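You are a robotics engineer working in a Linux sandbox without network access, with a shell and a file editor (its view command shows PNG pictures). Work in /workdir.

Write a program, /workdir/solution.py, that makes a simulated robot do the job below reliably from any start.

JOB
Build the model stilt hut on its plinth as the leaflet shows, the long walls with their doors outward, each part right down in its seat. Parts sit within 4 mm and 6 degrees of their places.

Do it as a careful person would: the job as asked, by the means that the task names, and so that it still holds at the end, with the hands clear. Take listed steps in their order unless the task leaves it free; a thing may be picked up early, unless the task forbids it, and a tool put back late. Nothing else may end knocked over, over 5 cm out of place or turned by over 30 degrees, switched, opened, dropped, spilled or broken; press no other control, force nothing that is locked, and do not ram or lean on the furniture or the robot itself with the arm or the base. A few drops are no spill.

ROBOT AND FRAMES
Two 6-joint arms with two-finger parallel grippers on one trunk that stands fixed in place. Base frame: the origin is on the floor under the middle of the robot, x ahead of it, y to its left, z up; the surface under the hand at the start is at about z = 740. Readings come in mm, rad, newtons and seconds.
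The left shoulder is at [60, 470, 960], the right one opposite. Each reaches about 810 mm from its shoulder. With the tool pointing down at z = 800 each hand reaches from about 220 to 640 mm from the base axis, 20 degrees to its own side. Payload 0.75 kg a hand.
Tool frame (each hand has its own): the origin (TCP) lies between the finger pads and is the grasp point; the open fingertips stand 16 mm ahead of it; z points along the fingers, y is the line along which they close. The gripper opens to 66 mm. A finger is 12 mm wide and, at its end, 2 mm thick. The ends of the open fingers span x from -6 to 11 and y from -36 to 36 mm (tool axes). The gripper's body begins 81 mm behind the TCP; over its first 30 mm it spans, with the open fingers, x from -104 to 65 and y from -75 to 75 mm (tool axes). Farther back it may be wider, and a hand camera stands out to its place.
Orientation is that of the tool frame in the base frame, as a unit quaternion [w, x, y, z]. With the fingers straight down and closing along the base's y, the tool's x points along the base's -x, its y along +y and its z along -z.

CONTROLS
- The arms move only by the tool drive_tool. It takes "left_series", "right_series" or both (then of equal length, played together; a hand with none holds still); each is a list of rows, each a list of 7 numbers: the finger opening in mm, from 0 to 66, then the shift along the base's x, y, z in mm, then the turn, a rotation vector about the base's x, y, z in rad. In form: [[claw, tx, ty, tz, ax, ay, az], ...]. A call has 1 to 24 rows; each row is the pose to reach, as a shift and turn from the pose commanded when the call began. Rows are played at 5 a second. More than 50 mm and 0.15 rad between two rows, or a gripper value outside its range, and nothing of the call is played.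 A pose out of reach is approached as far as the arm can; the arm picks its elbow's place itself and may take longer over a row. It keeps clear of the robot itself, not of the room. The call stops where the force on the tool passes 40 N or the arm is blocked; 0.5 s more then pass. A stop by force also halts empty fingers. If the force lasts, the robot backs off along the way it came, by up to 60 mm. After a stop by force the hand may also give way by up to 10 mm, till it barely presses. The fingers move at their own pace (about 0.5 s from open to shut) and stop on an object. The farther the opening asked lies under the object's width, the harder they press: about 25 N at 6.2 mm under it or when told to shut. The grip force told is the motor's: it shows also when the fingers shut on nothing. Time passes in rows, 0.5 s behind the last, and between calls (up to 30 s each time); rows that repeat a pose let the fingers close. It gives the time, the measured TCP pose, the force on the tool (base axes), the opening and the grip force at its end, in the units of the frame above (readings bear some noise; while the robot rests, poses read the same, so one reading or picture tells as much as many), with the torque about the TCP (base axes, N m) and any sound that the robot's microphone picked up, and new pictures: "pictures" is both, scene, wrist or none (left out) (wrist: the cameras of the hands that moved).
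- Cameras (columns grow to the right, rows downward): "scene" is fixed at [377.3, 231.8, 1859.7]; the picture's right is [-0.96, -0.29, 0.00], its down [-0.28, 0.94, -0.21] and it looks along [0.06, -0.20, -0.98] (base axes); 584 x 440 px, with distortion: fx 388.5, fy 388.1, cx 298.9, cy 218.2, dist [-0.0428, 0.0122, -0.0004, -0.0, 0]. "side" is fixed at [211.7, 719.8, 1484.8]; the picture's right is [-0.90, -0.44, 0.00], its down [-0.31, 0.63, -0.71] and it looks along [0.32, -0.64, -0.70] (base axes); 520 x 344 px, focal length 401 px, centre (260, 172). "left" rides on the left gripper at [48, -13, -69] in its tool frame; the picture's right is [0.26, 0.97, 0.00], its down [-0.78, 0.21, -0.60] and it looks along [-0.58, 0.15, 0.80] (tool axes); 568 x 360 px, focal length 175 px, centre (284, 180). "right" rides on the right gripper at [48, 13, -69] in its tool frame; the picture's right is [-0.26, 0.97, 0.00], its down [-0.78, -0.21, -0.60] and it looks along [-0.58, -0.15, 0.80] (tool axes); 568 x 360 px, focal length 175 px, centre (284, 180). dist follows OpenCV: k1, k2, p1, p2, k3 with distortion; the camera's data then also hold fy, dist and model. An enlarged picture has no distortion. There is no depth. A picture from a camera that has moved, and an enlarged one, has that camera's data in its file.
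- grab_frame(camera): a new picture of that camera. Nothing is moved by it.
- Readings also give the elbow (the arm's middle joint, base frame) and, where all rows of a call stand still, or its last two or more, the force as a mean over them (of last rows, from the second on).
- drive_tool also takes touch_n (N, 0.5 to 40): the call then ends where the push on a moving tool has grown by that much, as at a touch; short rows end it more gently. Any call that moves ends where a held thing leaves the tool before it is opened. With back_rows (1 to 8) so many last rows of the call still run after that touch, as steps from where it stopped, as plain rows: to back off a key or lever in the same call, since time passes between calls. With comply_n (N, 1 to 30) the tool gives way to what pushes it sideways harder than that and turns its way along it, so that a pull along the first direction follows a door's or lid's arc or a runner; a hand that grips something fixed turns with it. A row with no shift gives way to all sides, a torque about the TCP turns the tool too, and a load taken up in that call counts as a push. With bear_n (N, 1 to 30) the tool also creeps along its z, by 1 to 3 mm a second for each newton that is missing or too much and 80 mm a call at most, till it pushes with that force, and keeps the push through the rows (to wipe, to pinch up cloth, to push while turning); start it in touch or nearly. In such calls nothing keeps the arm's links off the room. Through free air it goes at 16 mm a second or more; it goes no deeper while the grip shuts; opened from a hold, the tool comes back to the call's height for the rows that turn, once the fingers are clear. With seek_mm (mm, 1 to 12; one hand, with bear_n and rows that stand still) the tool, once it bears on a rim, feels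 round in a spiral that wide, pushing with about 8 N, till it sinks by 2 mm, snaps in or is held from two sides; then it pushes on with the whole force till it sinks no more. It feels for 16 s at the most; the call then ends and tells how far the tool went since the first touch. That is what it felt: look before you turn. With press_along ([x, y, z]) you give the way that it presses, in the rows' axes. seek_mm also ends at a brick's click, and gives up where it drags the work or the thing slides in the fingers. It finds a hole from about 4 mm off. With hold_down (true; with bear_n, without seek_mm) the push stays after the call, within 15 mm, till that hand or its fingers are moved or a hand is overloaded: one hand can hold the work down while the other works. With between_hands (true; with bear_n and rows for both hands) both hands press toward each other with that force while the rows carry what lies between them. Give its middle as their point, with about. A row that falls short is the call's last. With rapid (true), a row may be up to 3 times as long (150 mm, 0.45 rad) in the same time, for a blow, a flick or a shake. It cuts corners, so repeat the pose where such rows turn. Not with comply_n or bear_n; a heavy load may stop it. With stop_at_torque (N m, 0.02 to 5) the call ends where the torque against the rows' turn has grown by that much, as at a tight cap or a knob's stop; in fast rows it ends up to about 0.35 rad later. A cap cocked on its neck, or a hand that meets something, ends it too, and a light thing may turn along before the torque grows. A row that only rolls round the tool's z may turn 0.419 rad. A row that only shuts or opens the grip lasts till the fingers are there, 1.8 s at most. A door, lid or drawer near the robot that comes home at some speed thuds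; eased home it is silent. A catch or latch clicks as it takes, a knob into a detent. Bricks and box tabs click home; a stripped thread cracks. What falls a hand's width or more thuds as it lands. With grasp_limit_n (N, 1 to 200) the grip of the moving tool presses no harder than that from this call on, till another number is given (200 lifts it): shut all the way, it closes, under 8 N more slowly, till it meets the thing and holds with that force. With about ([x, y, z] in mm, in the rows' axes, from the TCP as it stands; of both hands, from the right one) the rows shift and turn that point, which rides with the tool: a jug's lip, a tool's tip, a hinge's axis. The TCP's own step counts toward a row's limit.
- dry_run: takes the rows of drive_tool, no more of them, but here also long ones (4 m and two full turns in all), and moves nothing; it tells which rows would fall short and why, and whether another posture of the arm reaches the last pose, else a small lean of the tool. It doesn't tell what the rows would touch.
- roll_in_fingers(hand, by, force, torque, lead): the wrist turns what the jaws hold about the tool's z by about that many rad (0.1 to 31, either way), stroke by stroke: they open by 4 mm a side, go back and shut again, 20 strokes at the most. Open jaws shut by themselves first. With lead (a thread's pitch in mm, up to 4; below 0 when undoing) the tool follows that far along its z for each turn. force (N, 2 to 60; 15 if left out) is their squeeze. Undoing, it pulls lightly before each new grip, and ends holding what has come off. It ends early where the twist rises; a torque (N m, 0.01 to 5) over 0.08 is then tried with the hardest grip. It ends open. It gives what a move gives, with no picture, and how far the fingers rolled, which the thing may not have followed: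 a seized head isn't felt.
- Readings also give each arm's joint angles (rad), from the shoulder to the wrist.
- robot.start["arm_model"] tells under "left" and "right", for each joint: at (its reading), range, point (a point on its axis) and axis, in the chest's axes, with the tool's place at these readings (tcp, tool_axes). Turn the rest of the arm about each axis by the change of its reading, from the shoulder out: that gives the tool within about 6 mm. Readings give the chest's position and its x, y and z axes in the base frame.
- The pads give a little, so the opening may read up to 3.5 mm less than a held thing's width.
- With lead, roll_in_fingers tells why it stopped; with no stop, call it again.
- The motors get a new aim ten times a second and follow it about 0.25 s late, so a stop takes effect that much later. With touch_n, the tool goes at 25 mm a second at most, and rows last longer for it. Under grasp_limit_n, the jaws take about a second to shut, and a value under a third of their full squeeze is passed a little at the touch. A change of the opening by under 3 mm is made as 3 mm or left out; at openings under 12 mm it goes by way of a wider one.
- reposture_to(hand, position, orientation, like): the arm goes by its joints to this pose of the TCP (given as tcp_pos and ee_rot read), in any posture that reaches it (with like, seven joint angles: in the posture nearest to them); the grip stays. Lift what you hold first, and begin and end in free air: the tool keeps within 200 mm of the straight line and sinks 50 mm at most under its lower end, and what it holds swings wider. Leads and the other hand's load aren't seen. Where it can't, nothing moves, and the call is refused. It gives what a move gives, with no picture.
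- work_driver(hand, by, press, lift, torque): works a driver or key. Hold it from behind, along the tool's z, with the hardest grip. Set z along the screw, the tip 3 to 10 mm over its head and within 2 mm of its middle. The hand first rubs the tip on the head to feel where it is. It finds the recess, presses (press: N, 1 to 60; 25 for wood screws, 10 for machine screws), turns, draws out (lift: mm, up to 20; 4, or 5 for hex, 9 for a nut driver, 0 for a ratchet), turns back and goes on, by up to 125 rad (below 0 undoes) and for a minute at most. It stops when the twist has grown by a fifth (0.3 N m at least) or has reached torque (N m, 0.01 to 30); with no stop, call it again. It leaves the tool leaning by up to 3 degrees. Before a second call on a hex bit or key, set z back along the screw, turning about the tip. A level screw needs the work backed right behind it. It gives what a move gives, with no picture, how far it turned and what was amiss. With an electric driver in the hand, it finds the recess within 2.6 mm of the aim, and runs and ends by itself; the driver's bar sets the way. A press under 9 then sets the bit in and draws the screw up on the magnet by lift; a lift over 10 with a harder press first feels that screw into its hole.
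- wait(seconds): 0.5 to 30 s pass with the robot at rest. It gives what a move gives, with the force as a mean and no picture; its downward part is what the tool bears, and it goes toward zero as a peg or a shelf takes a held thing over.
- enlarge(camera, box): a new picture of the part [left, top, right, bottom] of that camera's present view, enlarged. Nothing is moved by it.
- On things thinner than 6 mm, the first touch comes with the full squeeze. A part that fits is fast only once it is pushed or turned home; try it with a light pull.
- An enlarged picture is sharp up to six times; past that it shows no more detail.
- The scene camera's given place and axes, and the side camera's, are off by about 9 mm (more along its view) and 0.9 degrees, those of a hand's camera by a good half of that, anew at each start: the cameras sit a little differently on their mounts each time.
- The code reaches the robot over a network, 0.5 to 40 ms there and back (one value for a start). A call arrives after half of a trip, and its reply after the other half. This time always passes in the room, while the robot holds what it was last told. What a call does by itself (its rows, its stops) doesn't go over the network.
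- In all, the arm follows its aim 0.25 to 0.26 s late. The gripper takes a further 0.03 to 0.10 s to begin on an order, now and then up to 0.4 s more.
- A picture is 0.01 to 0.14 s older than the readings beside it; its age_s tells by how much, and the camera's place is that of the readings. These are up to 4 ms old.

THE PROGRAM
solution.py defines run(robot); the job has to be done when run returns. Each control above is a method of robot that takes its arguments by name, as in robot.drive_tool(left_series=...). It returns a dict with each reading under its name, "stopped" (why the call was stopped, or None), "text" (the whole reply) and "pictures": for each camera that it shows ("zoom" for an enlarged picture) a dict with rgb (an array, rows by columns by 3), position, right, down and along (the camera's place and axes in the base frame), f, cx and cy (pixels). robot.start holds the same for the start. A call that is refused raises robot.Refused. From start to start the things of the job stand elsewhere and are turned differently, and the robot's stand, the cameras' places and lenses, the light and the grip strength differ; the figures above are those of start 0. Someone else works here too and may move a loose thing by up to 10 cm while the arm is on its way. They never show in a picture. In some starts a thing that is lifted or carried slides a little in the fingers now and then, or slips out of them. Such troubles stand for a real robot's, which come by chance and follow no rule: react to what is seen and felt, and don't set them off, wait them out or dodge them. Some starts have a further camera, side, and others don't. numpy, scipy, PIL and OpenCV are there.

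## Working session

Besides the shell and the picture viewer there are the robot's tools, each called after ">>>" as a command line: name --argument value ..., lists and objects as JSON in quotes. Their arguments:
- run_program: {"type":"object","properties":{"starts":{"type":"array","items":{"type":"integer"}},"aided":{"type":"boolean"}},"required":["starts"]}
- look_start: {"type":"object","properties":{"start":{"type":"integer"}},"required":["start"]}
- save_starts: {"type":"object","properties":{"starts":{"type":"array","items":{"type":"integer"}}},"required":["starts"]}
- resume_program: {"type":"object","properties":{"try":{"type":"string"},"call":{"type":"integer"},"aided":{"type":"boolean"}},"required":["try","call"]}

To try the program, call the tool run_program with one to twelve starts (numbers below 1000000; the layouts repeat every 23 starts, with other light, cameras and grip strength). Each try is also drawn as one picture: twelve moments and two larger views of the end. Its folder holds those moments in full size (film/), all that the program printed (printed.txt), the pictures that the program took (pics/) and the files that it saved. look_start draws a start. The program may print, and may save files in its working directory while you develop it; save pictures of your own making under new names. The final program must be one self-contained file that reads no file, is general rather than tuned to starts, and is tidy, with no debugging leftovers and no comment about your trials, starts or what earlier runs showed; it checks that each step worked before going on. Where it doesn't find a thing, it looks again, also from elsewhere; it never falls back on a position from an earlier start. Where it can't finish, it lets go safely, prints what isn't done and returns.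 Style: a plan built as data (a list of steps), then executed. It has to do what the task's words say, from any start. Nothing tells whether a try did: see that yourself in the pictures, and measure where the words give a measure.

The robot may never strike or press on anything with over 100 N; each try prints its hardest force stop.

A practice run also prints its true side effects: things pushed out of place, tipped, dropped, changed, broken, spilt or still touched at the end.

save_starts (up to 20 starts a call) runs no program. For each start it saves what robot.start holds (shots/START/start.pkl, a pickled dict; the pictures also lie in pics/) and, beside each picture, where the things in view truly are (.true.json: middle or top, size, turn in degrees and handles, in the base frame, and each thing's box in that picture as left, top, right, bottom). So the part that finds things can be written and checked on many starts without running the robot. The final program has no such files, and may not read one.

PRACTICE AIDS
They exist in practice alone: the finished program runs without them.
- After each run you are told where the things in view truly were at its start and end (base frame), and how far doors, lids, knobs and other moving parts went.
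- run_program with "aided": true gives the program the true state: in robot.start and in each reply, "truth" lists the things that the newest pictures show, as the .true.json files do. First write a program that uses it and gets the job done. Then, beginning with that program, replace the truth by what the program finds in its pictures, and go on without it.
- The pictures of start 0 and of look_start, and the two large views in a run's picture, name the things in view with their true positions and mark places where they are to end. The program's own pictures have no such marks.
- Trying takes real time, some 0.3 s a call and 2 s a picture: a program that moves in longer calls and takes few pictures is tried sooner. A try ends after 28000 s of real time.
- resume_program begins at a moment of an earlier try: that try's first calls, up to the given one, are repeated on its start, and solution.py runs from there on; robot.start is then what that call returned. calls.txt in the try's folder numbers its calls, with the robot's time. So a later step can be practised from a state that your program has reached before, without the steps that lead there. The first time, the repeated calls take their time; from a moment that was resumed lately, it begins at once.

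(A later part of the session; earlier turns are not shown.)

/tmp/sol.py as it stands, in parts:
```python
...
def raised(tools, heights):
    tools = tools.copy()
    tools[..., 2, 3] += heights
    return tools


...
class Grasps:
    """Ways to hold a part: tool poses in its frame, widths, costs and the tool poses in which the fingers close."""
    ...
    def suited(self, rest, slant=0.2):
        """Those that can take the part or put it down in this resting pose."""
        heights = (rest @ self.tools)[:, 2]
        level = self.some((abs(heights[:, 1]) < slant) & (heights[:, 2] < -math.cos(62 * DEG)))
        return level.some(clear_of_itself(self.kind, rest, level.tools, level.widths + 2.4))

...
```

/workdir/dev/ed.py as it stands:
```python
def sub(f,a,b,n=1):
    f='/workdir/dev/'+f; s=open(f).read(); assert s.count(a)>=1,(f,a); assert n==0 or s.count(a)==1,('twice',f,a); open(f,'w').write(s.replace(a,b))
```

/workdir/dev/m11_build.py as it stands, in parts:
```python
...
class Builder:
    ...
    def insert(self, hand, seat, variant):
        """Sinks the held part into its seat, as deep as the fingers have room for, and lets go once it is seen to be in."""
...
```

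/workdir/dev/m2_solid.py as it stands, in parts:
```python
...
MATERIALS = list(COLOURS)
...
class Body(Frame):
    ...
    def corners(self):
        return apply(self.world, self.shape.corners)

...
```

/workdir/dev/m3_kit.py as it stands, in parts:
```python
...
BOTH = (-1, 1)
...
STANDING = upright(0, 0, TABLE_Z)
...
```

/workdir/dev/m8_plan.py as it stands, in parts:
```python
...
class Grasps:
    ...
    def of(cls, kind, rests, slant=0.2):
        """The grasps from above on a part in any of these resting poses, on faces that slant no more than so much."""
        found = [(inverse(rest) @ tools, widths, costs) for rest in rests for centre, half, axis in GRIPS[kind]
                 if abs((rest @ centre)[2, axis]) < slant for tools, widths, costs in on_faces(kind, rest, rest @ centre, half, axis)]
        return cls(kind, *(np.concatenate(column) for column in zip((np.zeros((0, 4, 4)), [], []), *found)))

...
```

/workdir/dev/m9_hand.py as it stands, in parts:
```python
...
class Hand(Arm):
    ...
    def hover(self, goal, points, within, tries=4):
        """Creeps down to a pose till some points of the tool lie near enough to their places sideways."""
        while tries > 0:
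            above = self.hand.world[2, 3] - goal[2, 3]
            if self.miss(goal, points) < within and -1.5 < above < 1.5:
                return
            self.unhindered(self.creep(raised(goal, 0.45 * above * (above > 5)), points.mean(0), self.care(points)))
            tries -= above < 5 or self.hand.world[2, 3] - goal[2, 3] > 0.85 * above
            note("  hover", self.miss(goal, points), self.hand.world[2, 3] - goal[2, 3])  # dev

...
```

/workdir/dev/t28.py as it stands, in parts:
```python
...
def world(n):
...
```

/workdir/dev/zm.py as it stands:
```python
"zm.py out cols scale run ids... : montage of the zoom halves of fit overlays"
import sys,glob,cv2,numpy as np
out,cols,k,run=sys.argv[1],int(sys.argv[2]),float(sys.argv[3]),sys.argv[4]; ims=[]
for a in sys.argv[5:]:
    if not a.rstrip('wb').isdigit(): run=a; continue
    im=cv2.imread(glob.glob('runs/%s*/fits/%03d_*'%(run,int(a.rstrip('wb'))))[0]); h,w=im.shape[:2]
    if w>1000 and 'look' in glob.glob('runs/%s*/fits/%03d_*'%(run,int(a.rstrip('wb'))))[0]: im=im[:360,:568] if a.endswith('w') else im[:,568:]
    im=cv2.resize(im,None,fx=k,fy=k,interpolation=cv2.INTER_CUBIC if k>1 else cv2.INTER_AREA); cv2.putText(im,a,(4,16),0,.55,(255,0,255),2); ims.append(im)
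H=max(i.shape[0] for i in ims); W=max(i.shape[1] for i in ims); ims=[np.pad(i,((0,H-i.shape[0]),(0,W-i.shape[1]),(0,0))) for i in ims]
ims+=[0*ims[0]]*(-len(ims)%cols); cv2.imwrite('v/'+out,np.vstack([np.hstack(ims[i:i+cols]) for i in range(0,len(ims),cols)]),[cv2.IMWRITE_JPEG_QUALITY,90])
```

```bash
cd /workdir; python3 dev/zm.py a.jpg 2 1 046_start52 150w 150 153w 162w; awk '/STEP 24/{f=1} f' runs/046_start52/log.txt | grep -n -E "^==|#1[56]|^!|gripped|lower" | cut -c1-150 | head -40; grep "^\[1091" runs/046_start52/calls.jsonl | cut -c1-1500
```

```text
2:== flagpole left cost 0.84 tilt 0.0 at [-0. -2. 61.]  t 1109.5
13:  #150 look t1298
16:! call 1091 drive_tool 'stopped in row 1 (left hand): the force on the tool passed its limit at 48 N (the readings are from after the stop); the co
19:  #151 review t1310
20:== flagpole left cost 1.0 tilt 0.0 at [-0. -2. 61.]  t 1122.5
23:  #152 look t1315
31:  #153 look t1318
34:! call 1114 drive_tool 'stopped in row 1 (left hand): the force on the tool passed its limit at 46 N (the readings are from after the stop); the co
37:  #154 review t1331
38:== flagpole left cost 1.05 tilt 0.0 at [-0. -2. 61.]  t 1139.2
41:  #155 look t1335
49:  #156 look t1338
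52:! call 1137 drive_tool 'stopped in row 1 (left hand): the force on the tool passed its limit at 46 N (the readings are from after the stop); the co
55:  #157 review t1351
56:== flagpole left cost 0.85 tilt 0.0 at [-0. -2. 61.]  t 1155.8
59:  #158 look t1355
67:  #159 look t1358
70:! call 1160 drive_tool 'stopped in row 1 (left hand): the force on the tool passed its limit at 46 N (the readings are from after the stop); the co
73:  #160 review t1369
74:== flagpole left cost 0.92 tilt 12.0 at [ 0.28  0.08 53.18]  t 1172.5
77:  #161 look t1374
85:  #162 look t1377
93:  lower 4.61 [-0.28 -0.21  4.14] [1.   0.44 0.42] [-2.   2.3  3.2] None
94:  lower 1.14 [ 0.32 -0.48  1.01] [0.99 0.37 0.14] [-2.2  0.7  3.9] None
95:  lower -0.36 [ 0.25 -0.06 -0.25] [1.11 0.42 0.23] [-1.9  1.3  2.5] None
96:  gripped 12.5 13.8 [-0.14 -0.19  0.65 -0.02  0.01 -0.  ]
99:  #163 look t1388
106:  #164 look t1392
112:  lower 3.05 [ 1.66 -1.37  6.12] [-0.3  -0.3   0.22] [ 0.3 -1.2  3.6] None
113:  lower 0.05 [ 0.55 -1.29  2.63] [-0.31  0.03  0.28] [-5.   6.1  3.8] None
114:  lower -1.45 [ 0.61 -1.36  2.59] [-0.08  0.07  0.03] [-7.8 10.   4.4] None
115:  lower -2.95 [ 0.81 -1.44  2.61] [-0.09  0.02 -0.05] [-6.   5.8  8.3] None
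116:  lower -4.45 [ 1.26 -1.99  2.65] [-0.19 -0.08 -0.04] [-5.3  4.9  9.8] None
121:  lower 3.67 [-0.13  0.79  1.44] [ 0.79  0.44 -0.12] [-7.7  7.   4.3] None
122:  lower -0.0 [ 0.99 -0.28 -0.57] [0.49 0.28 0.02] [-0.3  0.7  3.4] None
124:  lower 11.22 [ 0.43  0.11 10.65] [ 0.68  0.42 -0.02] [-1.2  2.7  3.2] None
125:  lower 7.63 [0.39 0.59 6.03] [0.87 0.62 0.04] [-6.2  7.4  3. ] None
126:  lower 3.0 [0.34 0.53 1.59] [0.94 0.67 0.06] [-7.3  7.8  3.2] None
127:  lower -1.43 [ 0.15  1.   -0.75] [1.01 0.82 0.12] [-5.1  5.5  7.5] None
128:  lower -2.93 [ 0.57  0.48 -0.85] [0.89 0.7  0.13] [-3.5  4.6  9.3] None
[1091, "drive_tool", {"left_series": [[34.8, -2.202457888154129, 0.16509147502836186, -35.87929311263679, -0.006712093896806979, -0.005486759564050939, 0.0006087707074963536]]}, {"stopped": "stopped in row 1 (left hand): the force on the tool passed its limit at 48 N (the readings are from after the stop); the commanded pose is now the measured one", "t": 1116.5, "left_tcp_pos": [363.9, 327.4, 862.4], "left_ee_rot": [0.008, 0.798, 0.603, -0.004], "left_contact_force": [-1.2, 1.5, 4.0], "left_torque": [-0.15, -0.17, 0.04], "left_grip_width": 34.6, "left_finger_force": 0.7, "left_joint angles": [0.431, 0.134, 0.0, 2.11, 0.017, 0.887, -1.428], "left_elbow": [149.9, 429.1, 1249.3], "right_tcp_pos": [92.2, -267.1, 1079.3], "right_ee_rot": [-0.023, -0.686, 0.727, 0.015], "right_contact_force": [-1.1, 0.1, 0.1], "right_torque": [-0.05, -0.06, 0.0], "right_grip_width": 44.8, "right_finger_force": 0.0, "right_joint angles": [1.365, -0.494, 0.0, 1.977, 0.051, 1.679, -0.143], "right_elbow": [42.1, -558.0, 1252.0]}, {"left": {"command": [[0.26980748495408247, 0.962330781360797, -0.033516985369666435, 358.84941726244216], [0.9629070770020441, -0.26977665371705184, 0.005524325172288551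, 331.23297972201055], [-0.0037258719961724236, -0.033764246693029375, -0.9994228802279446, 874.9060228621529], [0.0, 0.0, 0.0, 1.0]], "slack": [-0.00012127788620497717, 0.0013096397823667643, 0.0038045010662549404, 0.0013367132949528323, -0.005073180091138847, 7.198975967602538e-05, 0.0026470518479633385, 0.
```

View /workdir/v/a.jpg

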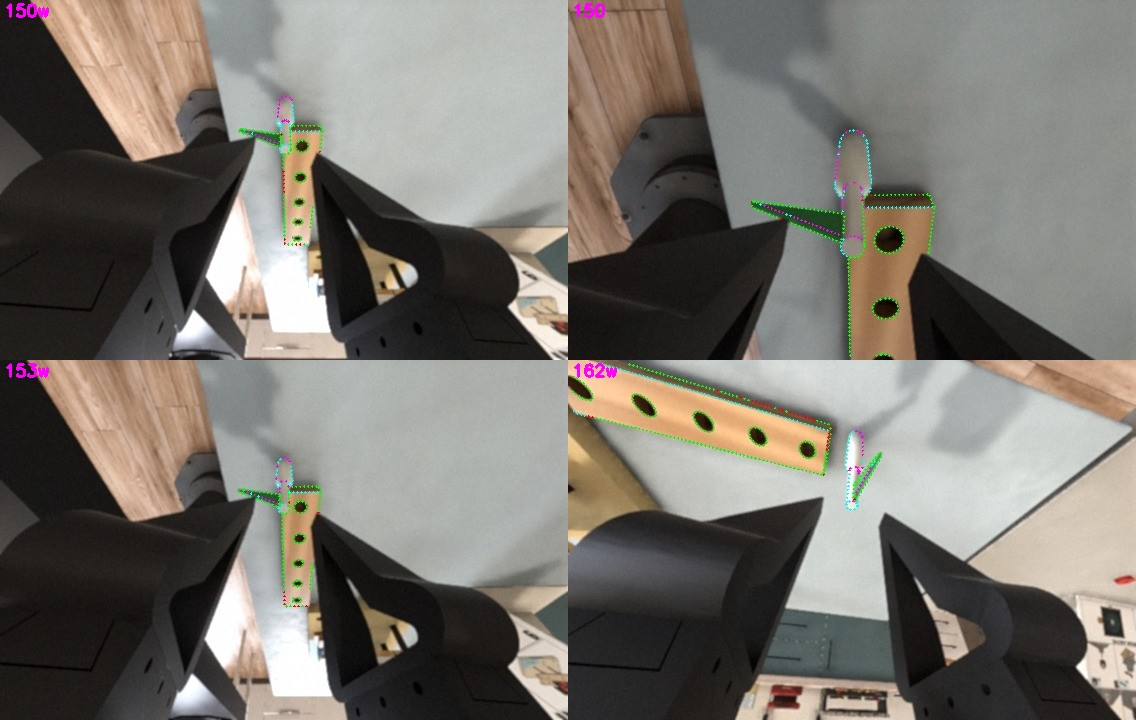

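```bash
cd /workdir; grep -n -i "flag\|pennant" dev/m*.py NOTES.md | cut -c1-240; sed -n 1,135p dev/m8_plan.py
```

```text
dev/m10_choose.py:7:FLAG_FOOT = np.r_[FLAG_SOCKET, PLINTH_TOP]
dev/m10_choose.py:76:    return [shift for shift in shifts if in_place(origin, dragged(place, FLAG_FOOT, shift), share)]
dev/m10_choose.py:284:    def homeward(self, origin, flag):
dev/m10_choose.py:285:        """The haul by the flagpole that best takes the plinth back toward where it stood."""
dev/m10_choose.py:286:        handles, place = self.handles(flag), self.site.plinth.world
dev/m10_choose.py:287:        hauls = (self.haul_by(flag, handles, FLAG_FOOT, shift) for shift in ways_back(origin, place, 0.72) or ways_back(origin, place, 0.9))
dev/m3_kit.py:9:FLAG_SOCKET = (-87.6, -80.8)
dev/m3_kit.py:25:    sockets = [(HUT_X + i * SPAN, HUT_Y + j * SPAN) for i in BOTH for j in BOTH] + [FLAG_SOCKET]
dev/m3_kit.py:85:def flag_solids():
dev/m3_kit.py:86:    pennant = Solid([[(-3, s, 93.4), (-3, s, 109), (-29.9, s, 101.2)] for s in BOTH], "green")
dev/m3_kit.py:87:    return [turned(0, 0, [(0, 11.2), (2.3, 13.8), (60.6, 13.8), (68.9, 6.6)], "white"), turned(0, 0, [(68.9, 6.6), (111.9, 6.6)], "white"), pennant]
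dev/m3_kit.py:106:    flag=flag_solids, leaflet=leaflet_solids, table=table_solids).items()}
dev/m3_kit.py:108:KIT = dict(deck=2, roof=2, beam=2, wall=2, stairs=1, boat=1, railing=2, end=2, flag=1, stilt=4)
dev/m3_kit.py:112:    stilt=SIDES[:1], flag=[(math.cos(a * DEG), math.sin(a * DEG), 0) for a in (-101, -54, 0, 54, 101)], beam=SIDES + ENDS,
dev/m3_kit.py:165:    flag = [Seat("flagpole", "flag", *FLAG_SOCKET, foot, SOCKET_DEPTH)]
dev/m3_kit.py:166:    return [list(stilts.values()), list(beams.values()), list(decks.values()), list(walls.values()), ends, railings, roofs, yard, flag]
dev/m5_find.py:23:        return cv2.warpAffine(layer, np.c_[scale * np.eye(2), shift], size, flags=cv2.INTER_CUBIC)
dev/m7_site.py:89:            if kind == "flag":
dev/m8_plan.py:109:    flag=[grip(1, 5.6, 6.9, (22, 60), i * 15 * DEG) for i in range(12)],
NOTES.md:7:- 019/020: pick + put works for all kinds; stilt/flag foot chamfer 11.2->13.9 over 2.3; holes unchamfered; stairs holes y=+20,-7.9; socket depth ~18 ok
from m7_site import *
# ---------------------------------------------------------------- room for the hand

FINGER_RINGS = [(16, -2.6, 7.3, 0.2, 1.75), (-24, -16.1, 16.5, 0.2, 19.5), (-52, -27, 27, 0.2, 29), (-78, -25, 25, 0.2, 39)]
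REACH = 597.0
SPARE_ANGLE = np.array([0.07, 0.04, 0.07, 0.07, 0.07, 0.07])


def skin(x0, x1, y0, y1, z0, z1, pitch):
    """Points all over a box."""
    lines = [np.linspace(a, b, math.ceil(abs(b - a) / pitch) + 1) for a, b in ((x0, x1), (y0, y1), (z0, z1))]
    points = np.stack(np.meshgrid(*lines), -1).reshape(-1, 3)
    on_face = ((points == (x0, y0, z0)) | (points == (x1, y1, z1)))[:, :2 + (z0 != z1)]
    return points[on_face.any(1)]


def finger_points():
    rings, heights = np.array(FINGER_RINGS[::-1]), (16, 13, 9, 5, 0, -5, -11, -17, -24, -31, -38, -45, -52, -60, -69, -78)
    one = np.vstack([skin(*(np.interp(z, rings[:, 0], column) for column in rings.T[1:]), z, z, 6 - z / 12) for z in heights])
    return np.vstack([one, one * (1, -1, 1)])


def palm_points(side):
    boxes = [(-32, 28, -79, 79, -108, -78), (28, 64, -13 * side - 13, -13 * side + 13, -97, -70),
             (-112, -58, -27, 27, -139, -99), (-58, 22, -34, 34, -139, -108), (-34, 34, -38, 38, -235, -139)]
    return np.vstack([skin(*b, 16 if b[5] > -139 else 25) for b in boxes])


FINGER_POINTS, PALM_POINTS = finger_points(), {side: palm_points(side) for side in BOTH}


def placed_fingers(tools, openings):
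    apart = np.sign(FINGER_POINTS[:, 1:2]) * (np.reshape(openings, (-1, 1)) / 2 * tools[:, :3, 1])[:, None]
    return placed(tools, FINGER_POINTS) + apart


def forearms(arm, tools):
    """Points along the forearm for each tool pose."""
    wrist, lift = tools[:, :3, 3] - HAND_LENGTH * tools[:, :3, 2], arm.truth.joints(tools)[:, 1:2]
    outward, (a, _, b) = unit((wrist - arm.shoulder[:3, 3]) * (1, 1, 0)), UPPER_ARM
    elbow = arm.shoulder[:3, 3] + outward * (a * np.cos(lift) + b * np.sin(lift)) + UP * (b * np.cos(lift) - a * np.sin(lift))
    return np.linspace(wrist, elbow, 10, axis=1)


def hand_lift(relief, arm, tools, openings, margin):
    """By how much a hand has to rise from each pose to keep a margin from everything."""
    return np.max([relief.lift(placed_fingers(tools, openings), margin, 1.0), relief.lift(forearms(arm, tools), 44, 45),
                   relief.lift(placed(tools, PALM_POINTS[arm.side]), 8 if margin < 4 else 12, 2 + margin)], axis=0)


def strain(arm, tools, caution=1.0):
    """The cost of tool poses to an arm: infinite out of reach, high near the ends of the joints' ranges."""
    q = arm.truth.joints(tools) + arm.truth.zero
    room = np.minimum(q - LOWEST, HIGHEST - q)
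    room[..., 4] = np.minimum(room[..., 4], q[..., 4] - 0.15)
    wrist = tools[..., :2, 3] - HAND_LENGTH * tools[..., :2, 2] - arm.shoulder[:2, 3]
    cost = 1.5 * np.exp(-np.maximum(room, 0) / 0.17).sum(-1) + 0.5 * (np.arccos(np.clip(-tools[..., 2, 2], -1, 1)) / (45 * DEG)) ** 2
    return np.where((room > caution * SPARE_ANGLE).all(-1) & (np.linalg.norm(wrist, axis=-1) > 170), cost, np.inf)


def raised(tools, heights):
    tools = tools.copy()
    tools[..., 2, 3] += heights
    return tools


def lifted(arm, tool, height):
    """A tool pose raised, and drawn toward the shoulder as far as it takes to keep it in reach."""
    tool = raised(tool, height)
    wrist = tool[:3, 3] - HAND_LENGTH * tool[:3, 2] - arm.truth.shoulder[:3, 3]
    excess = norm(wrist[:2]) - math.sqrt(REACH ** 2 - wrist[2] ** 2)
    return shifted(tool, -max(excess, 0) * unit(wrist * (1, 1, 0)))


def rate_tools(arm, relief, tools, openings, rise, spare=0.0, caution=1.0):
    """Costs of tool poses that the hand has to leave straight upward, and how far above each it may have to stay."""
    keys = np.round(np.c_[tools.reshape(-1, 16), openings] + 0.00123, 2)
    first, back = np.unique(keys, axis=0, return_index=True, return_inverse=True)[1:]
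    tools, openings, back = tools[first], np.minimum(openings[first], WIDEST), back.ravel()
    cost, lift = np.maximum(strain(arm, tools, caution), strain(arm, raised(tools, rise), caution)), np.zeros(len(tools))
    rows = np.flatnonzero(np.isfinite(cost))
    extra = np.full(len(tools), np.inf)
    for margin, penalty in ((0, 4.0), (1, 2.5), (2, 1.2), (4, 0.4), (7, 0.0))[2 * (caution == 1):]:
        needed = np.maximum(hand_lift(relief, arm, tools[rows], openings[rows], margin), 0)
        rows, needed = rows[needed <= spare], needed[needed <= spare]
        price = penalty + 0.5 * (needed > 0) + 1.5 * needed / max(spare, 1)
        better = price < extra[rows]
        extra[rows[better]], lift[rows[better]] = price[better], needed[better]
    return (cost + extra)[back], lift[back]


# ---------------------------------------------------------------- grasps

TILTS = np.array([0, 12, 23, 32, 40, 46, 51, 57]) * DEG
PAD = np.array([(2.35 + x - 0.06 * (16 - z), 0, z) for z in np.arange(-5, 16, 2.0) for x in np.arange(-11, 12, 2.0)
                if abs(x) < 5 + 0.28 * (16 - z)])
TIP, PAD_MIDDLE = np.array([2.35, 0, 16]), np.array([1.5, 0, 7])


def grip(axis, x, y, z, yaw=0.0, at=(0, 0)):
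    """A box of a part whose two faces across this axis take the finger pads."""
    low, high = np.array([(-r, r) if np.isscalar(r) else r for r in (x, y, z)], float).T
    return upright(*at, 0, yaw) @ pose((low + high) / 2), (high - low) / 2, axis


GRIPS = dict(
    plinth=[grip(1, 4.5, 4, (PLINTH_TOP, PLINTH_TOP + 7), i * 30 * DEG, at) for i in range(6) for at in BOAT_PEGS + STAIR_PEGS],
    stilt=[grip(1, 5.6, 6.95, (22, 66), i * 15 * DEG) for i in range(12)],
    flag=[grip(1, 5.6, 6.9, (22, 60), i * 15 * DEG) for i in range(12)],
    beam=[grip(0, 8.95, 45, (0, BEAM_TOP))] + [grip(2, 8.95, y, (0, BEAM_TOP)) for y in (22, (34, 56.6), (-56.6, -34))],
    deck=[grip(1, 60, 28.15, (0, DECK_TOP))],
    wall=[grip(1, 29, 7.05, (0, WALL_TOP))] + [grip(2, x, 7.05, (0, WALL_TOP)) for x in (22, (34, 53.9), (-53.9, -34))]
    + [grip(1, x, (-7.05, 10.55), (0, 46)) for x in ((42, 53.9), (-53.9, -42))],
    end=[grip(axis, 6.95, 20.65, (0, 49)) for axis in range(3)],
    railing=[grip(0, 5.85, 45, (24.1, 31.8)), grip(2, 5.85, 45, (0, 31.8)), grip(0, 8, 45, (0, 7.6))],
    roof=[grip(1, 27.6, 6.8, (33.9, 44.4)), grip(0, 27.85, 14, (0, 29)), grip(2, 27.6, 6.8, (0, 44.4))],
    boat=[grip(1, 20, 13, (0, 14.1)), grip(0, 13.8, 7.8, (14.1, 23.2)), grip(2, 13.8, 7.8, (0, 23.2))],
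    stairs=[grip(0, 15, (-13, 30.2), (0, 29.6)), grip(0, 15, (4.5, 30.2), (20, 49.3))]
    + [grip(1, 15, (-30.2 + 8.66 * i, 30.2), (9.87 * i, 9.87 * (i + 1))) for i in range(2, 7)])


def poses_of(positions, rotations):
    poses = np.tile(np.eye(4), (len(positions), 1, 1))
    poses[:, :3, :3], poses[:, :3, 3] = rotations, positions
    return poses


def on_faces(kind, rest, centre, half, axis):
    """Tool poses with the pads on two faces of a resting part, with their widths and costs."""
    level = unit(np.cross(centre[:3, axis], UP))
    length, height = abs(level @ centre[:3, :3]) @ half, abs(centre[2, :3]) @ half
    bites = sorted({min(bite, 2 * height - 1.2) for bite in (9, 15, 24, 38)})
    steps = np.linspace(-1, 1, 2 * int(length // 11) + 1) * (length - 7) * (length >= 11)
    for tilt, way in itertools.product(np.union1d(-TILTS, TILTS), BOTH):
        closing = way * centre[:3, axis]
```

```bash
cd /workdir; sed -n 135,215p dev/m8_plan.py; sed -n 104,130p dev/m3_kit.py
```

```text
        closing = way * centre[:3, axis]
        ahead = math.sin(tilt) * level + math.cos(tilt) * np.cross(centre[:3, axis], level)
        rotation = np.array([np.cross(closing, ahead), closing, ahead]).T
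        lowest = (rotation @ TIP)[2] - 5 * abs(rotation[2, 0])
        spots = np.array([centre[:3, 3] + (step - rotation @ (2, 0, 8) @ level) * level + (height - bite - lowest) * UP
                          for step in steps for bite in bites])
        tools = poses_of(spots - np.outer((spots - centre[:3, 3]) @ closing, closing), rotation)
        pads = placed(tools, PAD)
        on = (abs(placed(inverse(centre), pads)) <= half + 1e-6).all(-1)
        area = 4.0 * on.sum(1)
        touch = (pads * on[..., None]).sum(1) / (on.sum(1)[:, None] + 1e-9)
        lever = np.linalg.norm(touch - apply(rest, SHAPES[kind].centre), axis=1)
        cost = 70 / (area + 1) + (lever / 36) ** 2
        yield tools[area > 30], np.full(len(tools), 2 * half[axis])[area > 30], cost[area > 30]


def clear_of_itself(kind, place, tools, openings):
    """Whether the hand can come down on a part at a place and leave it upward, for tool poses in the part's frame."""
    part, tools = Body(kind, SHAPES[kind], place), place @ tools
    relief = Relief([part], np.rint(part.middle[:2] - 120), (240, 240))
    return (relief.lift(placed_fingers(tools, openings), 0, 0.5) < 0) & (relief.lift(placed(tools, PALM_POINTS[1]), 8, 4) < 0)


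class Grasps:
    """Ways to hold a part: tool poses in its frame, widths, costs and the tool poses in which the fingers close."""

    def __init__(self, kind, tools, widths, costs, entries=None):
        self.kind, self.tools, self.widths, self.costs = kind, tools, widths, costs
        self.entries = tools if entries is None else entries

    @classmethod
    def of(cls, kind, rests, slant=0.2):
        """The grasps from above on a part in any of these resting poses, on faces that slant no more than so much."""
        found = [(inverse(rest) @ tools, widths, costs) for rest in rests for centre, half, axis in GRIPS[kind]
                 if abs((rest @ centre)[2, axis]) < slant for tools, widths, costs in on_faces(kind, rest, rest @ centre, half, axis)]
        return cls(kind, *(np.concatenate(column) for column in zip((np.zeros((0, 4, 4)), [], []), *found)))

    def __len__(self):
        return len(self.tools)

    def some(self, rows):
        return Grasps(self.kind, self.tools[rows], self.widths[rows], self.costs[rows], self.entries[rows])

    def priced(self, extra):
        return Grasps(self.kind, self.tools, self.widths, self.costs + extra, self.entries).some(np.isfinite(extra))

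    def joined(self, others):
        columns = zip(*((g.tools, g.widths, g.costs, g.entries) for g in [self, *others]))
        return Grasps(self.kind, *map(np.concatenate, columns))

    def varied(self):
        """The cheapest grasp of each orientation."""
        order = np.argsort(self.costs)
        firsts = np.unique(np.round(self.tools[order, :3, :3] + 0.00123, 2), axis=0, return_index=True)[1]
        return self.some(order[np.sort(firsts)[:60]])

    def suited(self, rest, slant=0.2):
        """Those that can take the part or put it down in this resting pose."""
        heights = (rest @ self.tools)[:, 2]
        level = self.some((abs(heights[:, 1]) < slant) & (heights[:, 2] < -math.cos(62 * DEG)))
        return level.some(clear_of_itself(self.kind, rest, level.tools, level.widths + 2.4))

    def askew(self, place, lean, twist):
        """The narrow ones, begun with the hand leaning across the part or twisted; the closing fingers draw it into line."""
        narrow = self.some(self.widths < (20 if twist else 30))
        tools = place @ narrow.tools
        turned = np.array([rot_z(twist) @ rot(lean * unit(np.cross(r[:, 1], UP))) @ r for r in tools[:, :3, :3]]).reshape(-1, 3, 3)
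        entries = inverse(place) @ poses_of(tools[:, :3, 3] + (tools[:, :3, :3] - turned) @ PAD_MIDDLE, turned)
        askew = Grasps(self.kind, narrow.tools, narrow.widths, narrow.costs + 1 + 5 * abs(lean) + 5 * abs(twist), entries)
        return askew.some(clear_of_itself(self.kind, place, entries, narrow.widths + 9 + 18 * abs(twist)))


POINTINGS = np.array([rot_z(heading * DEG) @ rot_y(math.pi - tilt * DEG) @ rot_z(roll * DEG) for tilt in (0, 15, 28, 40)
                      for heading in range(0, 360, 20 if tilt else 360) for roll in range(0, 360, 30)])


def pointing_at(point):
    """Tool poses of many orientations with the shut fingertips at a point."""
    return poses_of(point - POINTINGS @ TIP, POINTINGS)
    plinth=plinth_solids, rack=rack_solids, stilt=stilt_solids, beam=beam_solids, deck=deck_solids, wall=wall_solids,
    end=end_solids, railing=railing_solids, roof=roof_solids, boat=boat_solids, stairs=stairs_solids,
    flag=flag_solids, leaflet=leaflet_solids, table=table_solids).items()}
TWOFOLD = {"rack", "stilt", "beam", "deck", "end", "railing", "roof", "boat"}
KIT = dict(deck=2, roof=2, beam=2, wall=2, stairs=1, boat=1, railing=2, end=2, flag=1, stilt=4)
RACK_FLOOR = 4.0
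SIDES, ENDS, TOP = [(1, 0, 0), (-1, 0, 0)], [(0, 1, 0), (0, -1, 0)], [(0, 0, 1)]
OTHER_FACES = dict(
    stilt=SIDES[:1], flag=[(math.cos(a * DEG), math.sin(a * DEG), 0) for a in (-101, -54, 0, 54, 101)], beam=SIDES + ENDS,
    deck=[(0, 0.3, 1)], wall=ENDS + SIDES, end=SIDES + ENDS + TOP, railing=SIDES + ENDS + TOP, boat=ENDS + TOP,
    roof=SIDES + [(0, 1, 1), (0, -1, 1)], stairs=SIDES + [(0, 1, 0), (0, -1, 1)])


def resting(shape, down):
    """The pose in which a shape rests on the table, on the firm face of its hull that looks most nearly this way."""
    normals, offsets = shape.hull[:, :3], shape.hull[:, 3]
    feet = shape.centre - normals * (normals @ shape.centre + offsets)[:, None]
    firm = shape.hull[(feet @ normals.T + offsets).max(1) < 0.01]
    face = firm[np.argmax(firm[:, :3] @ down)]
    return pose((0, 0, TABLE_Z - face[3]), Rotation.align_vectors([-UP], [face[:3]])[0].as_matrix())


STANDING = upright(0, 0, TABLE_Z)
RESTS = {kind: [STANDING] + [resting(SHAPES[kind], down) for down in faces] for kind, faces in OTHER_FACES.items()}


class Seat:
```

```bash
cd /workdir; grep -n "class Relief" -A42 dev/m*.py | cut -d- -f3- | cut -c1-200; sed -n 1,50p dev/m2_solid.py
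```

```text
dev/m3_kit.py:175:class Relief:
    """The height of all that stands on the table, on a grid of millimetres."""

    def __init__(self, bodies, low=(100, -760), size=(880, 1520)):
        self.low, self.grown = np.array(low), {0: np.full(size, TABLE_Z, np.float32)}
        for body in bodies:
            world = body.world
            for solid in body.shape.solids:
                if not solid.paint:
                    self.raise_by(solid, world)

    def raise_by(self, solid, world):
        corners, height = apply(world, solid.corners)[:, :2] - self.low, self.grown[0]
        first, last = (np.clip(np.rint(c), 0, height.shape).astype(int) for c in (corners.min(0), corners.max(0) + 1))
        x, y = np.meshgrid(*(np.arange(a, b, dtype=np.float32) + c for a, b, c in zip(first, last, self.low)), indexing="ij")
        top, bottom = np.full(x.shape, np.inf), np.full(x.shape, -np.inf)
        for normal, offset in zip(solid.normals @ world[:3, :3].T, solid.offsets):
            level = (offset + normal @ world[:3, 3] - normal[0] * x - normal[1] * y) / math.copysign(max(abs(normal[2]), 1e-6), normal[2])
            top, bottom = (np.minimum(top, level), bottom) if math.copysign(1, normal[2]) > 0 else (top, np.maximum(bottom, level))
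        cells = height[first[0]:last[0], first[1]:last[1]]
        cells[top >= bottom] = np.maximum(cells, top)[top >= bottom]

    def heights(self, points, margin):
        """The greatest height within a margin round each point."""
        pitch = 1 if margin < 9 else 4
        if margin not in self.grown:
            cells = cv2.dilate(self.grown[0], np.ones((pitch, pitch)))[pitch // 2::pitch, pitch // 2::pitch]
            self.grown[margin] = cv2.dilate(cells, cv2.getStructuringElement(cv2.MORPH_ELLIPSE, (2 * (margin // pitch) + 1,) * 2))
        height = self.grown[margin]
        x, y = (np.clip(((points[..., i] - self.low[i] + 0.5) / pitch).astype(np.int32), 0, height.shape[i] - 1) for i in (0, 1))
        return height[x, y]

    def lift(self, points, margin, over):
        """By how much each cloud of points has to rise to keep a margin sideways and another one upward."""
        return (self.heights(points, margin) + over - points[..., 2]).max(-1)
from m1_math import *
# ---------------------------------------------------------------- shapes

COLOURS = dict(
    table=(165, 172, 176), sand=(210, 186, 139), water=(121, 172, 190), peg=(201, 163, 115),
    dark=(77, 60, 51), deck=(186, 145, 95), rack=(172, 128, 90), wall=(128, 90, 65),
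    rib=(160, 120, 80), white=(237, 234, 232), red=(167, 79, 54), blue=(62, 115, 160),
    green=(55, 125, 70), pane=(70, 80, 92), frame=(150, 62, 58), hole=(48, 38, 26), black=(30, 29, 30),
    paper=(190, 187, 180), shaded=(160, 158, 156))
MATERIALS = list(COLOURS)
UNKNOWN = -1


class Solid:
    """A convex body skinned over rings of corners; of a round one only the outline shows."""

    def __init__(self, rings, material, round_=False, paint=False, drawn=True):
        rings = np.asarray(rings, float)
        k, n = rings.shape[:2]
        self.corners = rings.reshape(-1, 3)
        self.material, self.paint, self.round = MATERIALS.index(material), paint, round_
        self.middle = self.corners.mean(0)
        self.radius = np.linalg.norm(self.corners - self.middle, axis=1).max()
        after = np.roll(rings, -1, axis=1)
        sides = np.cross(after[1:] - rings[:-1], rings[1:] - after[:-1]).reshape(-1, 3)
        caps = [np.cross(rings[i], after[i]).sum(0) for i in (0, -1)]
        anchors = np.vstack([(rings[1:] + rings[:-1] + after[1:] + after[:-1]).reshape(-1, 3) / 4,
                             rings[0].mean(0), rings[-1].mean(0)])
        normals = unit(np.vstack([sides, caps]))
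        self.normals = normals * np.sign(((anchors - self.middle) * normals).sum(1))[:, None]
        self.offsets = (self.normals * anchors).sum(1)
        bottom, top, edges = (k - 1) * n, (k - 1) * n + 1, []
        for i, j in itertools.product(range(k), range(n)):
            below = bottom if i == 0 else (i - 1) * n + j
            above = top if i == k - 1 else i * n + j
            if not paint:
                edges.append((rings[i, j], after[i, j], below, above, round_ and 0 < i < k - 1))
                if i < k - 1:
                    edges.append((rings[i, j], rings[i + 1, j], i * n + (j - 1) % n, above, round_))
            elif i == k - 1:
                edges.append((rings[i, j], after[i, j], top, top, False))
        self.edges = [(a, b, self.normals[f], self.normals[g], soft) for a, b, f, g, soft in edges if drawn]


def ring(outline, z):
    return [(x, y, z) for x, y in outline]


def rectangle(x0, x1, y0, y1):
    return [(x0, y0), (x1, y0), (x1, y1), (x0, y1)]
```

```bash
cd /workdir; cat > /tmp/e.py <<'E'
import sys; sys.path.insert(0,'/workdir/dev')
from ed import sub
f='m2_solid.py'
sub(f,'''    """A convex body skinned over rings of corners; of a round one only the outline shows."""

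    def __init__(self, rings, material, round_=False, paint=False, drawn=True):''','''    """A convex body skinned over rings of corners; of a round one only the outline shows, and a thin one is given a berth."""

    def __init__(self, rings, material, round_=False, paint=False, drawn=True, berth=0.0):''')
sub(f,'''        self.material, self.paint, self.round = MATERIALS.index(material), paint, round_''','''        self.material, self.paint, self.round, self.berth = MATERIALS.index(material), paint, round_, berth''')
f='m3_kit.py'
sub(f,''' for s in BOTH], "green")''',''' for s in BOTH], "green", berth=3.5)''')
sub(f,'''        first, last = (np.clip(np.rint(c), 0, height.shape).astype(int) for c in (corners.min(0), corners.max(0) + 1))
''','''        ends = corners.min(0) - solid.berth, corners.max(0) + 1 + solid.berth
        first, last = (np.clip(np.rint(end), 0, height.shape).astype(int) for end in ends)
''')
sub(f,'''        for normal, offset in zip(solid.normals @ world[:3, :3].T, solid.offsets):
''','''        normals = solid.normals @ world[:3, :3].T
        for normal, offset in zip(normals, solid.offsets + solid.berth * np.hypot(normals[:, 0], normals[:, 1])):
''')
f='m9_hand.py'
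sub(f,'''raised(goal, 0.45 * above * (above > 5))''','''raised(goal, max(0.45 * above * (above > 5), above - 14))''')
sub(f,'''> 0.85 * above
''','''> max(0.85 * above, above - 6)
''')
E
python3 /tmp/e.py; cat > /tmp/t.py <<'E'
import sys; sys.path.insert(0,'/workdir/dev')
from m10_choose import *
g=Grasps.of('flag',[STANDING]); s=g.suited(STANDING)
ang=np.round(np.degrees(np.arctan2(s.tools[:,1,1],s.tools[:,0,1]))).astype(int)
print(len(g),len(s),sorted(collections.Counter(ang.tolist()).items()))
E
python3 /tmp/t.py; sed -i 's/9000/3600/' dev/harness.py; grep -n 3600 dev/harness.py; cp dev/runner.py solution.py; cat dev/m10_choose.py
```

```text
1440 214 [(-105, 26), (-90, 56), (-75, 26), (75, 25), (90, 56), (105, 25)]
21:            if time.time()-tracing.T0>3600: raise RuntimeError('dev time cap')
from m9_hand import *
# ---------------------------------------------------------------- choosing how to carry a part

Carry = collections.namedtuple("Carry", "cost hand part grasp entry width place seat")
NO_CARRY = Carry(np.inf, *[None] * 7)
RELAY_COST, AWKWARD = 3.0, 8.0
FLAG_FOOT = np.r_[FLAG_SOCKET, PLINTH_TOP]


def cheapest(carries):
    return min(carries, key=lambda carry: carry.cost, default=NO_CARRY)


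def carry_by(cost, hand, part, grasps, row, place, seat=None):
    return Carry(cost, hand, part, grasps.tools[row], grasps.entries[row], grasps.widths[row], place, seat)


@functools.cache
def upright_grasps(kind):
    return Grasps.of(kind, [STANDING]).suited(STANDING)


def grasps_between(kind, first, second):
    """The grasps that take a part as it lies at a first pose and put it down as at a second."""
    if max(lean_of(first), lean_of(second)) < 8 * DEG:
        return upright_grasps(kind)
    return Grasps.of(kind, [first, second], 0.5).suited(first, 0.5).suited(second)


@functools.cache
def stopovers(kind):
    """The resting poses from which a part can be stood upright, with the carries that takes and the grasps for the first."""
    found, waiting = [(STANDING, 0, upright_grasps(kind))], dict(enumerate(RESTS[kind][1:]))
    for goal, carries, _ in found:
        for i, rest in list(waiting.items()):
            grasps = grasps_between(kind, rest, goal)
            if len(grasps):
                found.append((waiting.pop(i), carries + 1, grasps.varied()))
    return found


@functools.cache
def seating_tools():
    """For each seat, the tool poses in the plinth's frame that the hut leaves room for at its turn, and their costs."""
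    plinth = Body("plinth", SHAPES["plinth"], upright(500, 0, TABLE_Z))
    built, found = [plinth], []
    for stage in leaflet_stages():
        relief = Relief(built)
        for seat in stage:
            grasps, variants = upright_grasps(seat.kind), np.array(seat.variants[:1 if seat.kind == "stilt" else 2])
            tools = (variants[:, None] @ grasps.tools).reshape(-1, 4, 4)
            fingers = placed_fingers(plinth.world @ tools, np.tile(np.minimum(grasps.widths + 5, WIDEST), len(variants)))
            lift = np.maximum(relief.lift(fingers, 2, 1.0), relief.lift(placed(plinth.world @ tools, PALM_POINTS[1]), 8, 4))
            found.append((seat, tools[lift <= seat.spare], (np.tile(grasps.costs, len(variants)) + 0.5 * (lift > 0))[lift <= seat.spare]))
        built += [Body(seat.kind, SHAPES[seat.kind], seat.place, plinth) for seat in stage]
    return found


def dragged(place, point, shift):
    """Where the plinth ends up when one of its points is dragged by a shift; it rubs on the table at its corners."""
    for _ in range(10):
        swing = np.cross(UP, place[:3, :3] @ point)
        turn = swing @ shift / 10 / (SHAPES["plinth"].radius ** 2 + swing @ swing)
        place = pose(place[:3, 3] + shift / 10 - turn * swing, rot_z(turn) @ place[:3, :3])
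    return place


def in_place(origin, place, share):
    """Whether the plinth is within this share of how far it may be moved and turned."""
    gap = gap_between(origin, place)
    return norm(gap[:3]) < 50 * share and abs(gap[5]) < 30 * DEG * share


def ways_back(origin, place, share):
    shifts = (rot_z(heading * DEG) @ (length, 0, 0) for length in range(15, 131, 10) for heading in range(0, 360, 12))
    return [shift for shift in shifts if in_place(origin, dragged(place, FLAG_FOOT, shift), share)]


class Planner:
    def __init__(self, site, hands):
        self.site, self.hands, self.whim = site, hands, 0.0
        self.random = np.random.default_rng(0)

    def takes(self, part, rest, relief, askew):
        """For each hand that has any, the priced grasps that take a part from where it is and can put it down in a resting pose."""
        grasps = grasps_between(part.name, part.world, rest)
        if askew:
            grasps = grasps.joined([grasps.askew(part.world, s * lean * DEG, s * twist * DEG)
                                    for lean, twist in ((10, 0), (18, 0), (0, 14), (0, 26)) for s in BOTH])
        costs = {hand: rate_tools(hand, relief, part.world @ grasps.entries, grasps.widths + 9, 30, 1.5)[0] for hand in self.hands if len(grasps)}
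        return {hand: grasps.priced(cost + self.whim * self.random.random(len(cost))) for hand, cost in costs.items() if np.isfinite(cost).any()}

    def seatings(self, hand, relief, seat, tools, widths, caution=1.0):
        """For each of some grasps: the cost of seating a part with it, the variant of the seat, and the height to let go at."""
        tools = (self.site.plinth.world @ np.array(seat.variants))[:, None] @ tools
        rated = rate_tools(hand, relief, tools.reshape(-1, 4, 4), np.tile(widths + 5, len(tools)), seat.depth + 12, seat.spare, caution)
        costs, lifts = (a.reshape(len(tools), -1) for a in rated)
        variants = costs.argmin(0)
        return costs.min(0), variants, lifts[variants, np.arange(len(variants))]

    def finals(self, seat, relief):
        """For each hand that has any, the priced grasps with which it can fill a seat."""
        grasps = upright_grasps(seat.kind)
        finals = {hand: grasps.priced(self.seatings(hand, relief, seat, grasps.tools, grasps.widths)[0]) for hand in self.hands}
        return {hand: grasps.varied() for hand, grasps in finals.items() if len(grasps)}

    def free_places(self, part, rest, avoid=(), on_plinth=False):
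        """Poses in which a part could rest on the table or on the plinth, well clear of all else."""
        base, low, high = ((shifted(self.site.plinth.world, PLINTH_TOP * UP), (-85, -80), (85, 80)) if on_plinth
                           else (self.site.table.world, (-280, -480), (120, 480)))
        x, y, yaw = self.random.uniform((*low, -math.pi), (*high, math.pi), (12000, 3)).T
        middle = apply(rest, part.shape.centre) * (1, 1, 0) + (0, 0, TABLE_Z)
        places = base @ poses_of(np.c_[x, y, 0 * x], Rotation.from_rotvec(np.outer(yaw, UP)).as_matrix()) @ shifted(rest, -middle)
        relief = Relief([thing for thing in self.site.things if thing is not part] + list(avoid))
        points = np.vstack([part.shape.start[::3], 0.4 * part.shape.start[::8] + 0.6 * part.shape.middle])
        return places[relief.heights(placed(places, points), 12).max(1) < base[2, 3] + 1][:3000]

    def brink(self, part, places):
        """The cost of places near the table's edges, where a part that slips would fall to the floor."""
        table = self.site.table
        middles = placed(inverse(table.world) @ places, part.shape.centre[None])[:, 0, :2]
        return 2.5 * np.square(np.maximum(1 - (table.shape.high[:2] - abs(middles)).min(1) / 130, 0))

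    def best_at(self, places, relief, options):
        """For each place, the cheapest of the hands' grasps there: its cost, hand and row. Without a relief only reach counts."""
        best = np.full((3, len(places)), np.inf)
        for hand, grasps in options.items():
            tools = places[:, None] @ grasps.tools
            costs = strain(hand, tools) + grasps.costs
            rows = np.nonzero(np.isfinite(costs) & (costs <= np.sort(costs, axis=1)[:, :6][:, -1:]))
            if relief and len(rows[0]):
                costs[:] = np.inf
                costs[rows] = grasps.costs[rows[1]] + rate_tools(hand, relief, tools[rows], grasps.widths[rows[1]] + 9, 30)[0]
            better = costs.min(1) < best[0]
            best[:, better] = np.array([costs.min(1), np.full(len(places), self.hands.index(hand)), costs.argmin(1)])[:, better]
        return best

    def relay(self, part, places, relief, takes, later, gives):
        """The best carry that puts a part down where, in a later relief, a hand can take it with one of the grasps that it gives on with."""
        rough = self.best_at(places, None, takes)[0] + self.best_at(places, None, gives)[0] + self.brink(part, places)
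        places = places[np.argsort(rough)[:min(150, np.isfinite(rough).sum())]]
        first, second = self.best_at(places, relief, takes), self.best_at(places, later, gives)
        costs = first[0] + second[0] + self.brink(part, places)
        if not np.isfinite(costs).any():
            return NO_CARRY
        i = costs.argmin()
        hand = self.hands[int(first[1, i])]
        return carry_by(costs[i], hand, part, takes[hand], int(first[2, i]), places[i])

    def relays(self, part, relief, finals, askew, limit=np.inf, avoid=()):
        """The best carry under a limit of cost that begins to stand a part where a hand can take it with a final grasp."""
        best, last = NO_CARRY, min(grasps.costs.min() for grasps in finals.values())
        for rest, carries, onward in stopovers(part.name)[:1 if lean_of(part.world) < 8 * DEG else None]:
            gives, later = ({hand: onward for hand in self.hands}, last + 2 * RELAY_COST * carries) if carries else (finals, 0)
            takes = {hand: grasps.varied() for hand, grasps in self.takes(part, rest, relief, askew).items()}
            least = sum(min((grasps.costs.min() for grasps in side.values()), default=np.inf) for side in (takes, gives))
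            if least + later + RELAY_COST < min(limit, best.cost):
                carry = self.relay(part, self.free_places(part, rest, avoid), relief, takes, relief, gives)
                best = cheapest([best, carry._replace(cost=carry.cost + later + RELAY_COST)])
        return best

    def toward(self, seat, parts):
        """The best next carry toward filling a seat with one of these parts."""
        best, reliefs = NO_CARRY, {part: self.hands[0].relief(part) for part in parts}
        for askew in (False, True):
            for part, relief in reliefs.items():
                for hand, grasps in self.takes(part, STANDING, relief, askew).items():
                    costs, variants, _ = self.seatings(hand, relief, seat, grasps.tools, grasps.widths)
                    row = (costs + grasps.costs).argmin()
                    best = cheapest([best, carry_by(costs[row] + grasps.costs[row], hand, part, grasps, row, seat.variants[variants[row]], seat)])
            for part, relief in reliefs.items() if best.cost > RELAY_COST + 1 else ():
                finals = self.finals(seat, relief)
                if finals:
                    best = cheapest([best, self.relays(part, relief, finals, askew, best.cost)])
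            if best.cost < AWKWARD:
                break
        return best

    def aside(self, part, avoid=()):
        """The best carry that takes a part off where it is."""
        finals = {hand: upright_grasps(part.name).varied() for hand in self.hands}
        avoid = [*avoid, Body(part.name, part.shape, part.world)]
        return self.relays(part, self.hands[0].relief(part), finals, True, avoid=avoid)

    def awkward_seats(self, seats):
        """Plays the building through on the map: the seats that would be hard to fill, with the parts and things there by then."""
        site, things, found = self.site, self.site.things, []
        site.things = list(things)
        for seat in seats:
            parts = [part for part in site.named(seat.kind) if part in things]
            carry = self.toward(seat, parts)
            if parts and carry.cost > AWKWARD:
                found.append((seat, parts, list(site.things), carry.cost))
            site.things = [thing for thing in site.things if thing is not (carry.part or next(iter(parts), None))]
            site.things.append(Body(seat.kind, SHAPES[seat.kind], seat.place, site.plinth))
        site.things = things
        return found

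    def ready(self, seat, part, things):
        """The best carry that lays a part ready for a time when these things stand there, and the best one by way of the plinth."""
        relief, later = self.hands[0].relief(part), Relief([thing for thing in things if thing is not part] + [PLATFORM])
        takes = {hand: grasps.varied() for hand, grasps in self.takes(part, STANDING, relief, True).items()}
        finals = self.finals(seat, later)
        onward = {hand: upright_grasps(part.name).varied() for hand in finals if hand not in takes}
        return (self.relay(part, self.free_places(part, STANDING), relief, takes, later, finals),
                self.relay(part, self.free_places(part, STANDING, on_plinth=True), relief, takes, relief, onward))

    def refuge(self, hand):
        """The best free place for what a hand holds."""
        part, relief, options = hand.held, hand.relief(), []
        for rest in RESTS[part.name]:
            places = self.free_places(part, rest)[:400]
            costs = rate_tools(hand, relief, places @ inverse(part.local), np.full(len(places), hand.width + 9), 45, 10.0)[0]
            costs += 3 * (rest is not STANDING) + self.brink(part, places) + np.linalg.norm(places[:, :2, 3] - part.middle[:2], axis=1) / 200
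            options.append((costs.min(), places[costs.argmin()]))
        cost, place = min(options, key=lambda option: option[0])
        if np.isinf(cost):
            raise Trouble(f"there is no place to put the {part.name} down")
        return place

    def pointings(self, point, backs, opening, rise):
        """Hands and tool poses, the best first, that have the fingertips at a point, or so far back from it."""
        tools = np.concatenate([pointing_at(point) @ pose((0, 0, -back)) for back in backs])
        relief, away = self.hands[0].relief(), np.repeat(backs, len(POINTINGS)) / 60
        costs = [rate_tools(hand, relief, tools, np.full(len(tools), opening), rise)[0] + away for hand in self.hands]
        costs = np.ravel(costs) + (0.5 + self.whim) * self.random.random(2 * len(tools))
        return [(self.hands[i // len(tools)], tools[i % len(tools)]) for i in np.argsort(costs)[:min(16, np.isfinite(costs).sum())]]

    # ---- the plinth's place

    def detours(self, kind):
        """What each hand pays for having parts of a kind passed to it."""
        parts = [part for part in self.site.named(kind) if part.parent is not self.site.plinth]
        takers = {hand for part in parts for hand in self.takes(part, STANDING, self.hands[0].relief(part), False)}
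        return {hand: (hand not in takers) * (RELAY_COST - 1 + SHAPES[kind].radius / 40) for hand in self.hands}

    def reach_cost(self, place, detours):
        """How awkward some seats are to fill with the plinth at a place, the worst ones counting most."""
        costs = [min((np.maximum(strain(hand, place @ tools), strain(hand, raised(place @ tools, seat.depth + 12))) + costs).min() + detour
                     for hand, detour in detours[seat.label].items()) for seat, tools, costs in seating_tools() if seat.label in detours]
        return float(np.linalg.norm(np.minimum(costs, 20), 3))

    def handles(self, thing):
        """For each hand, the grasps by which it can drag the plinth at a thing, each with the point that it pulls at."""
        grasps, relief = upright_grasps(thing.name), self.hands[0].relief(thing)
        grasps = grasps.priced(placed(thing.world @ grasps.tools, PAD_MIDDLE[None])[:, 0, 2] / 15 - (TABLE_Z + PLINTH_TOP) / 15)
        return {hand: grasps.priced(rate_tools(hand, relief, thing.world @ grasps.tools, grasps.widths + 9, 30)[0]) for hand in self.hands}

    def haul_by(self, thing, handles, point, shift):
        """The best of the handles at a point of the plinth for dragging it by a shift."""
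        hauls = []
        for hand, grasps in handles.items():
            tools = thing.world @ grasps.tools
            there = np.linalg.norm((placed(tools, PAD_MIDDLE[None])[:, 0] - apply(self.site.plinth.world, point))[:, :2], axis=1) < 12
            tools[:, :3, 3] += shift
            grasps = grasps.priced(np.where(there, np.maximum(strain(hand, tools), strain(hand, raised(tools, 30))), np.inf))
            if len(grasps):
                hauls.append(carry_by(grasps.costs.min(), hand, thing, grasps, grasps.costs.argmin(), (point, shift)))
        return cheapest(hauls)

    def swept(self, point, shift):
        """Where the plinth passes, with some room round it, as a point of it is dragged by a shift."""
        return [Body("room", SWEPT, dragged(self.site.plinth.world, point, share * shift)) for share in (0.5, 1.0)]

    def nearer(self, origin, seats):
        """The haul that best brings some seats within easy reach, if one is worth making and can be made good again."""
        plinth, site, by_kind = self.site.plinth, self.site, {kind: self.detours(kind) for kind in {seat.kind for seat in seats}}
        detours = {seat.label: by_kind[seat.kind] for seat in seats}
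        best, handles = NO_CARRY._replace(cost=self.reach_cost(plinth.world, detours) - 0.6), self.handles(plinth)
        self.was = best.cost  # dev
        for length, peg, heading in itertools.product((21, 42, 64, 85, 105), BOAT_PEGS + STAIR_PEGS, range(120, 241, 10)):
            point, shift = np.r_[peg, PLINTH_TOP], rot_z(heading * DEG) @ (length, 0, 0)
            place, room = dragged(plinth.world, point, shift), self.swept(point, shift)[-1]
            cost = 4.0 * (not in_place(origin, place, 0.9)) + abs(gap_between(origin, place)[5])
            cost += 0.6 * sum(common_area(room, thing) > 0 for thing in site.named(*KIT))
            if (cost + 4 < best.cost and not any(common_area(room, thing) for thing in site.named("rack", "leaflet"))
                    and apply(inverse(site.table.world), room.corners)[:, 0].min() > SHAPES["table"].low[0] - 10):
                haul = self.haul_by(plinth, handles, point, shift)
                cost += 0.15 * haul.cost + self.reach_cost(place, detours)
                if cost < best.cost and (in_place(origin, place, 0.9) or ways_back(origin, place, 0.72)):
                    best = haul._replace(cost=cost)
        return best if best.hand else NO_CARRY

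    def homeward(self, origin, flag):
        """The haul by the flagpole that best takes the plinth back toward where it stood."""
        handles, place = self.handles(flag), self.site.plinth.world
        hauls = (self.haul_by(flag, handles, FLAG_FOOT, shift) for shift in ways_back(origin, place, 0.72) or ways_back(origin, place, 0.9))
        return cheapest(haul._replace(cost=haul.cost + norm(haul.place[1]) / 20) for haul in hauls if haul.hand)
```

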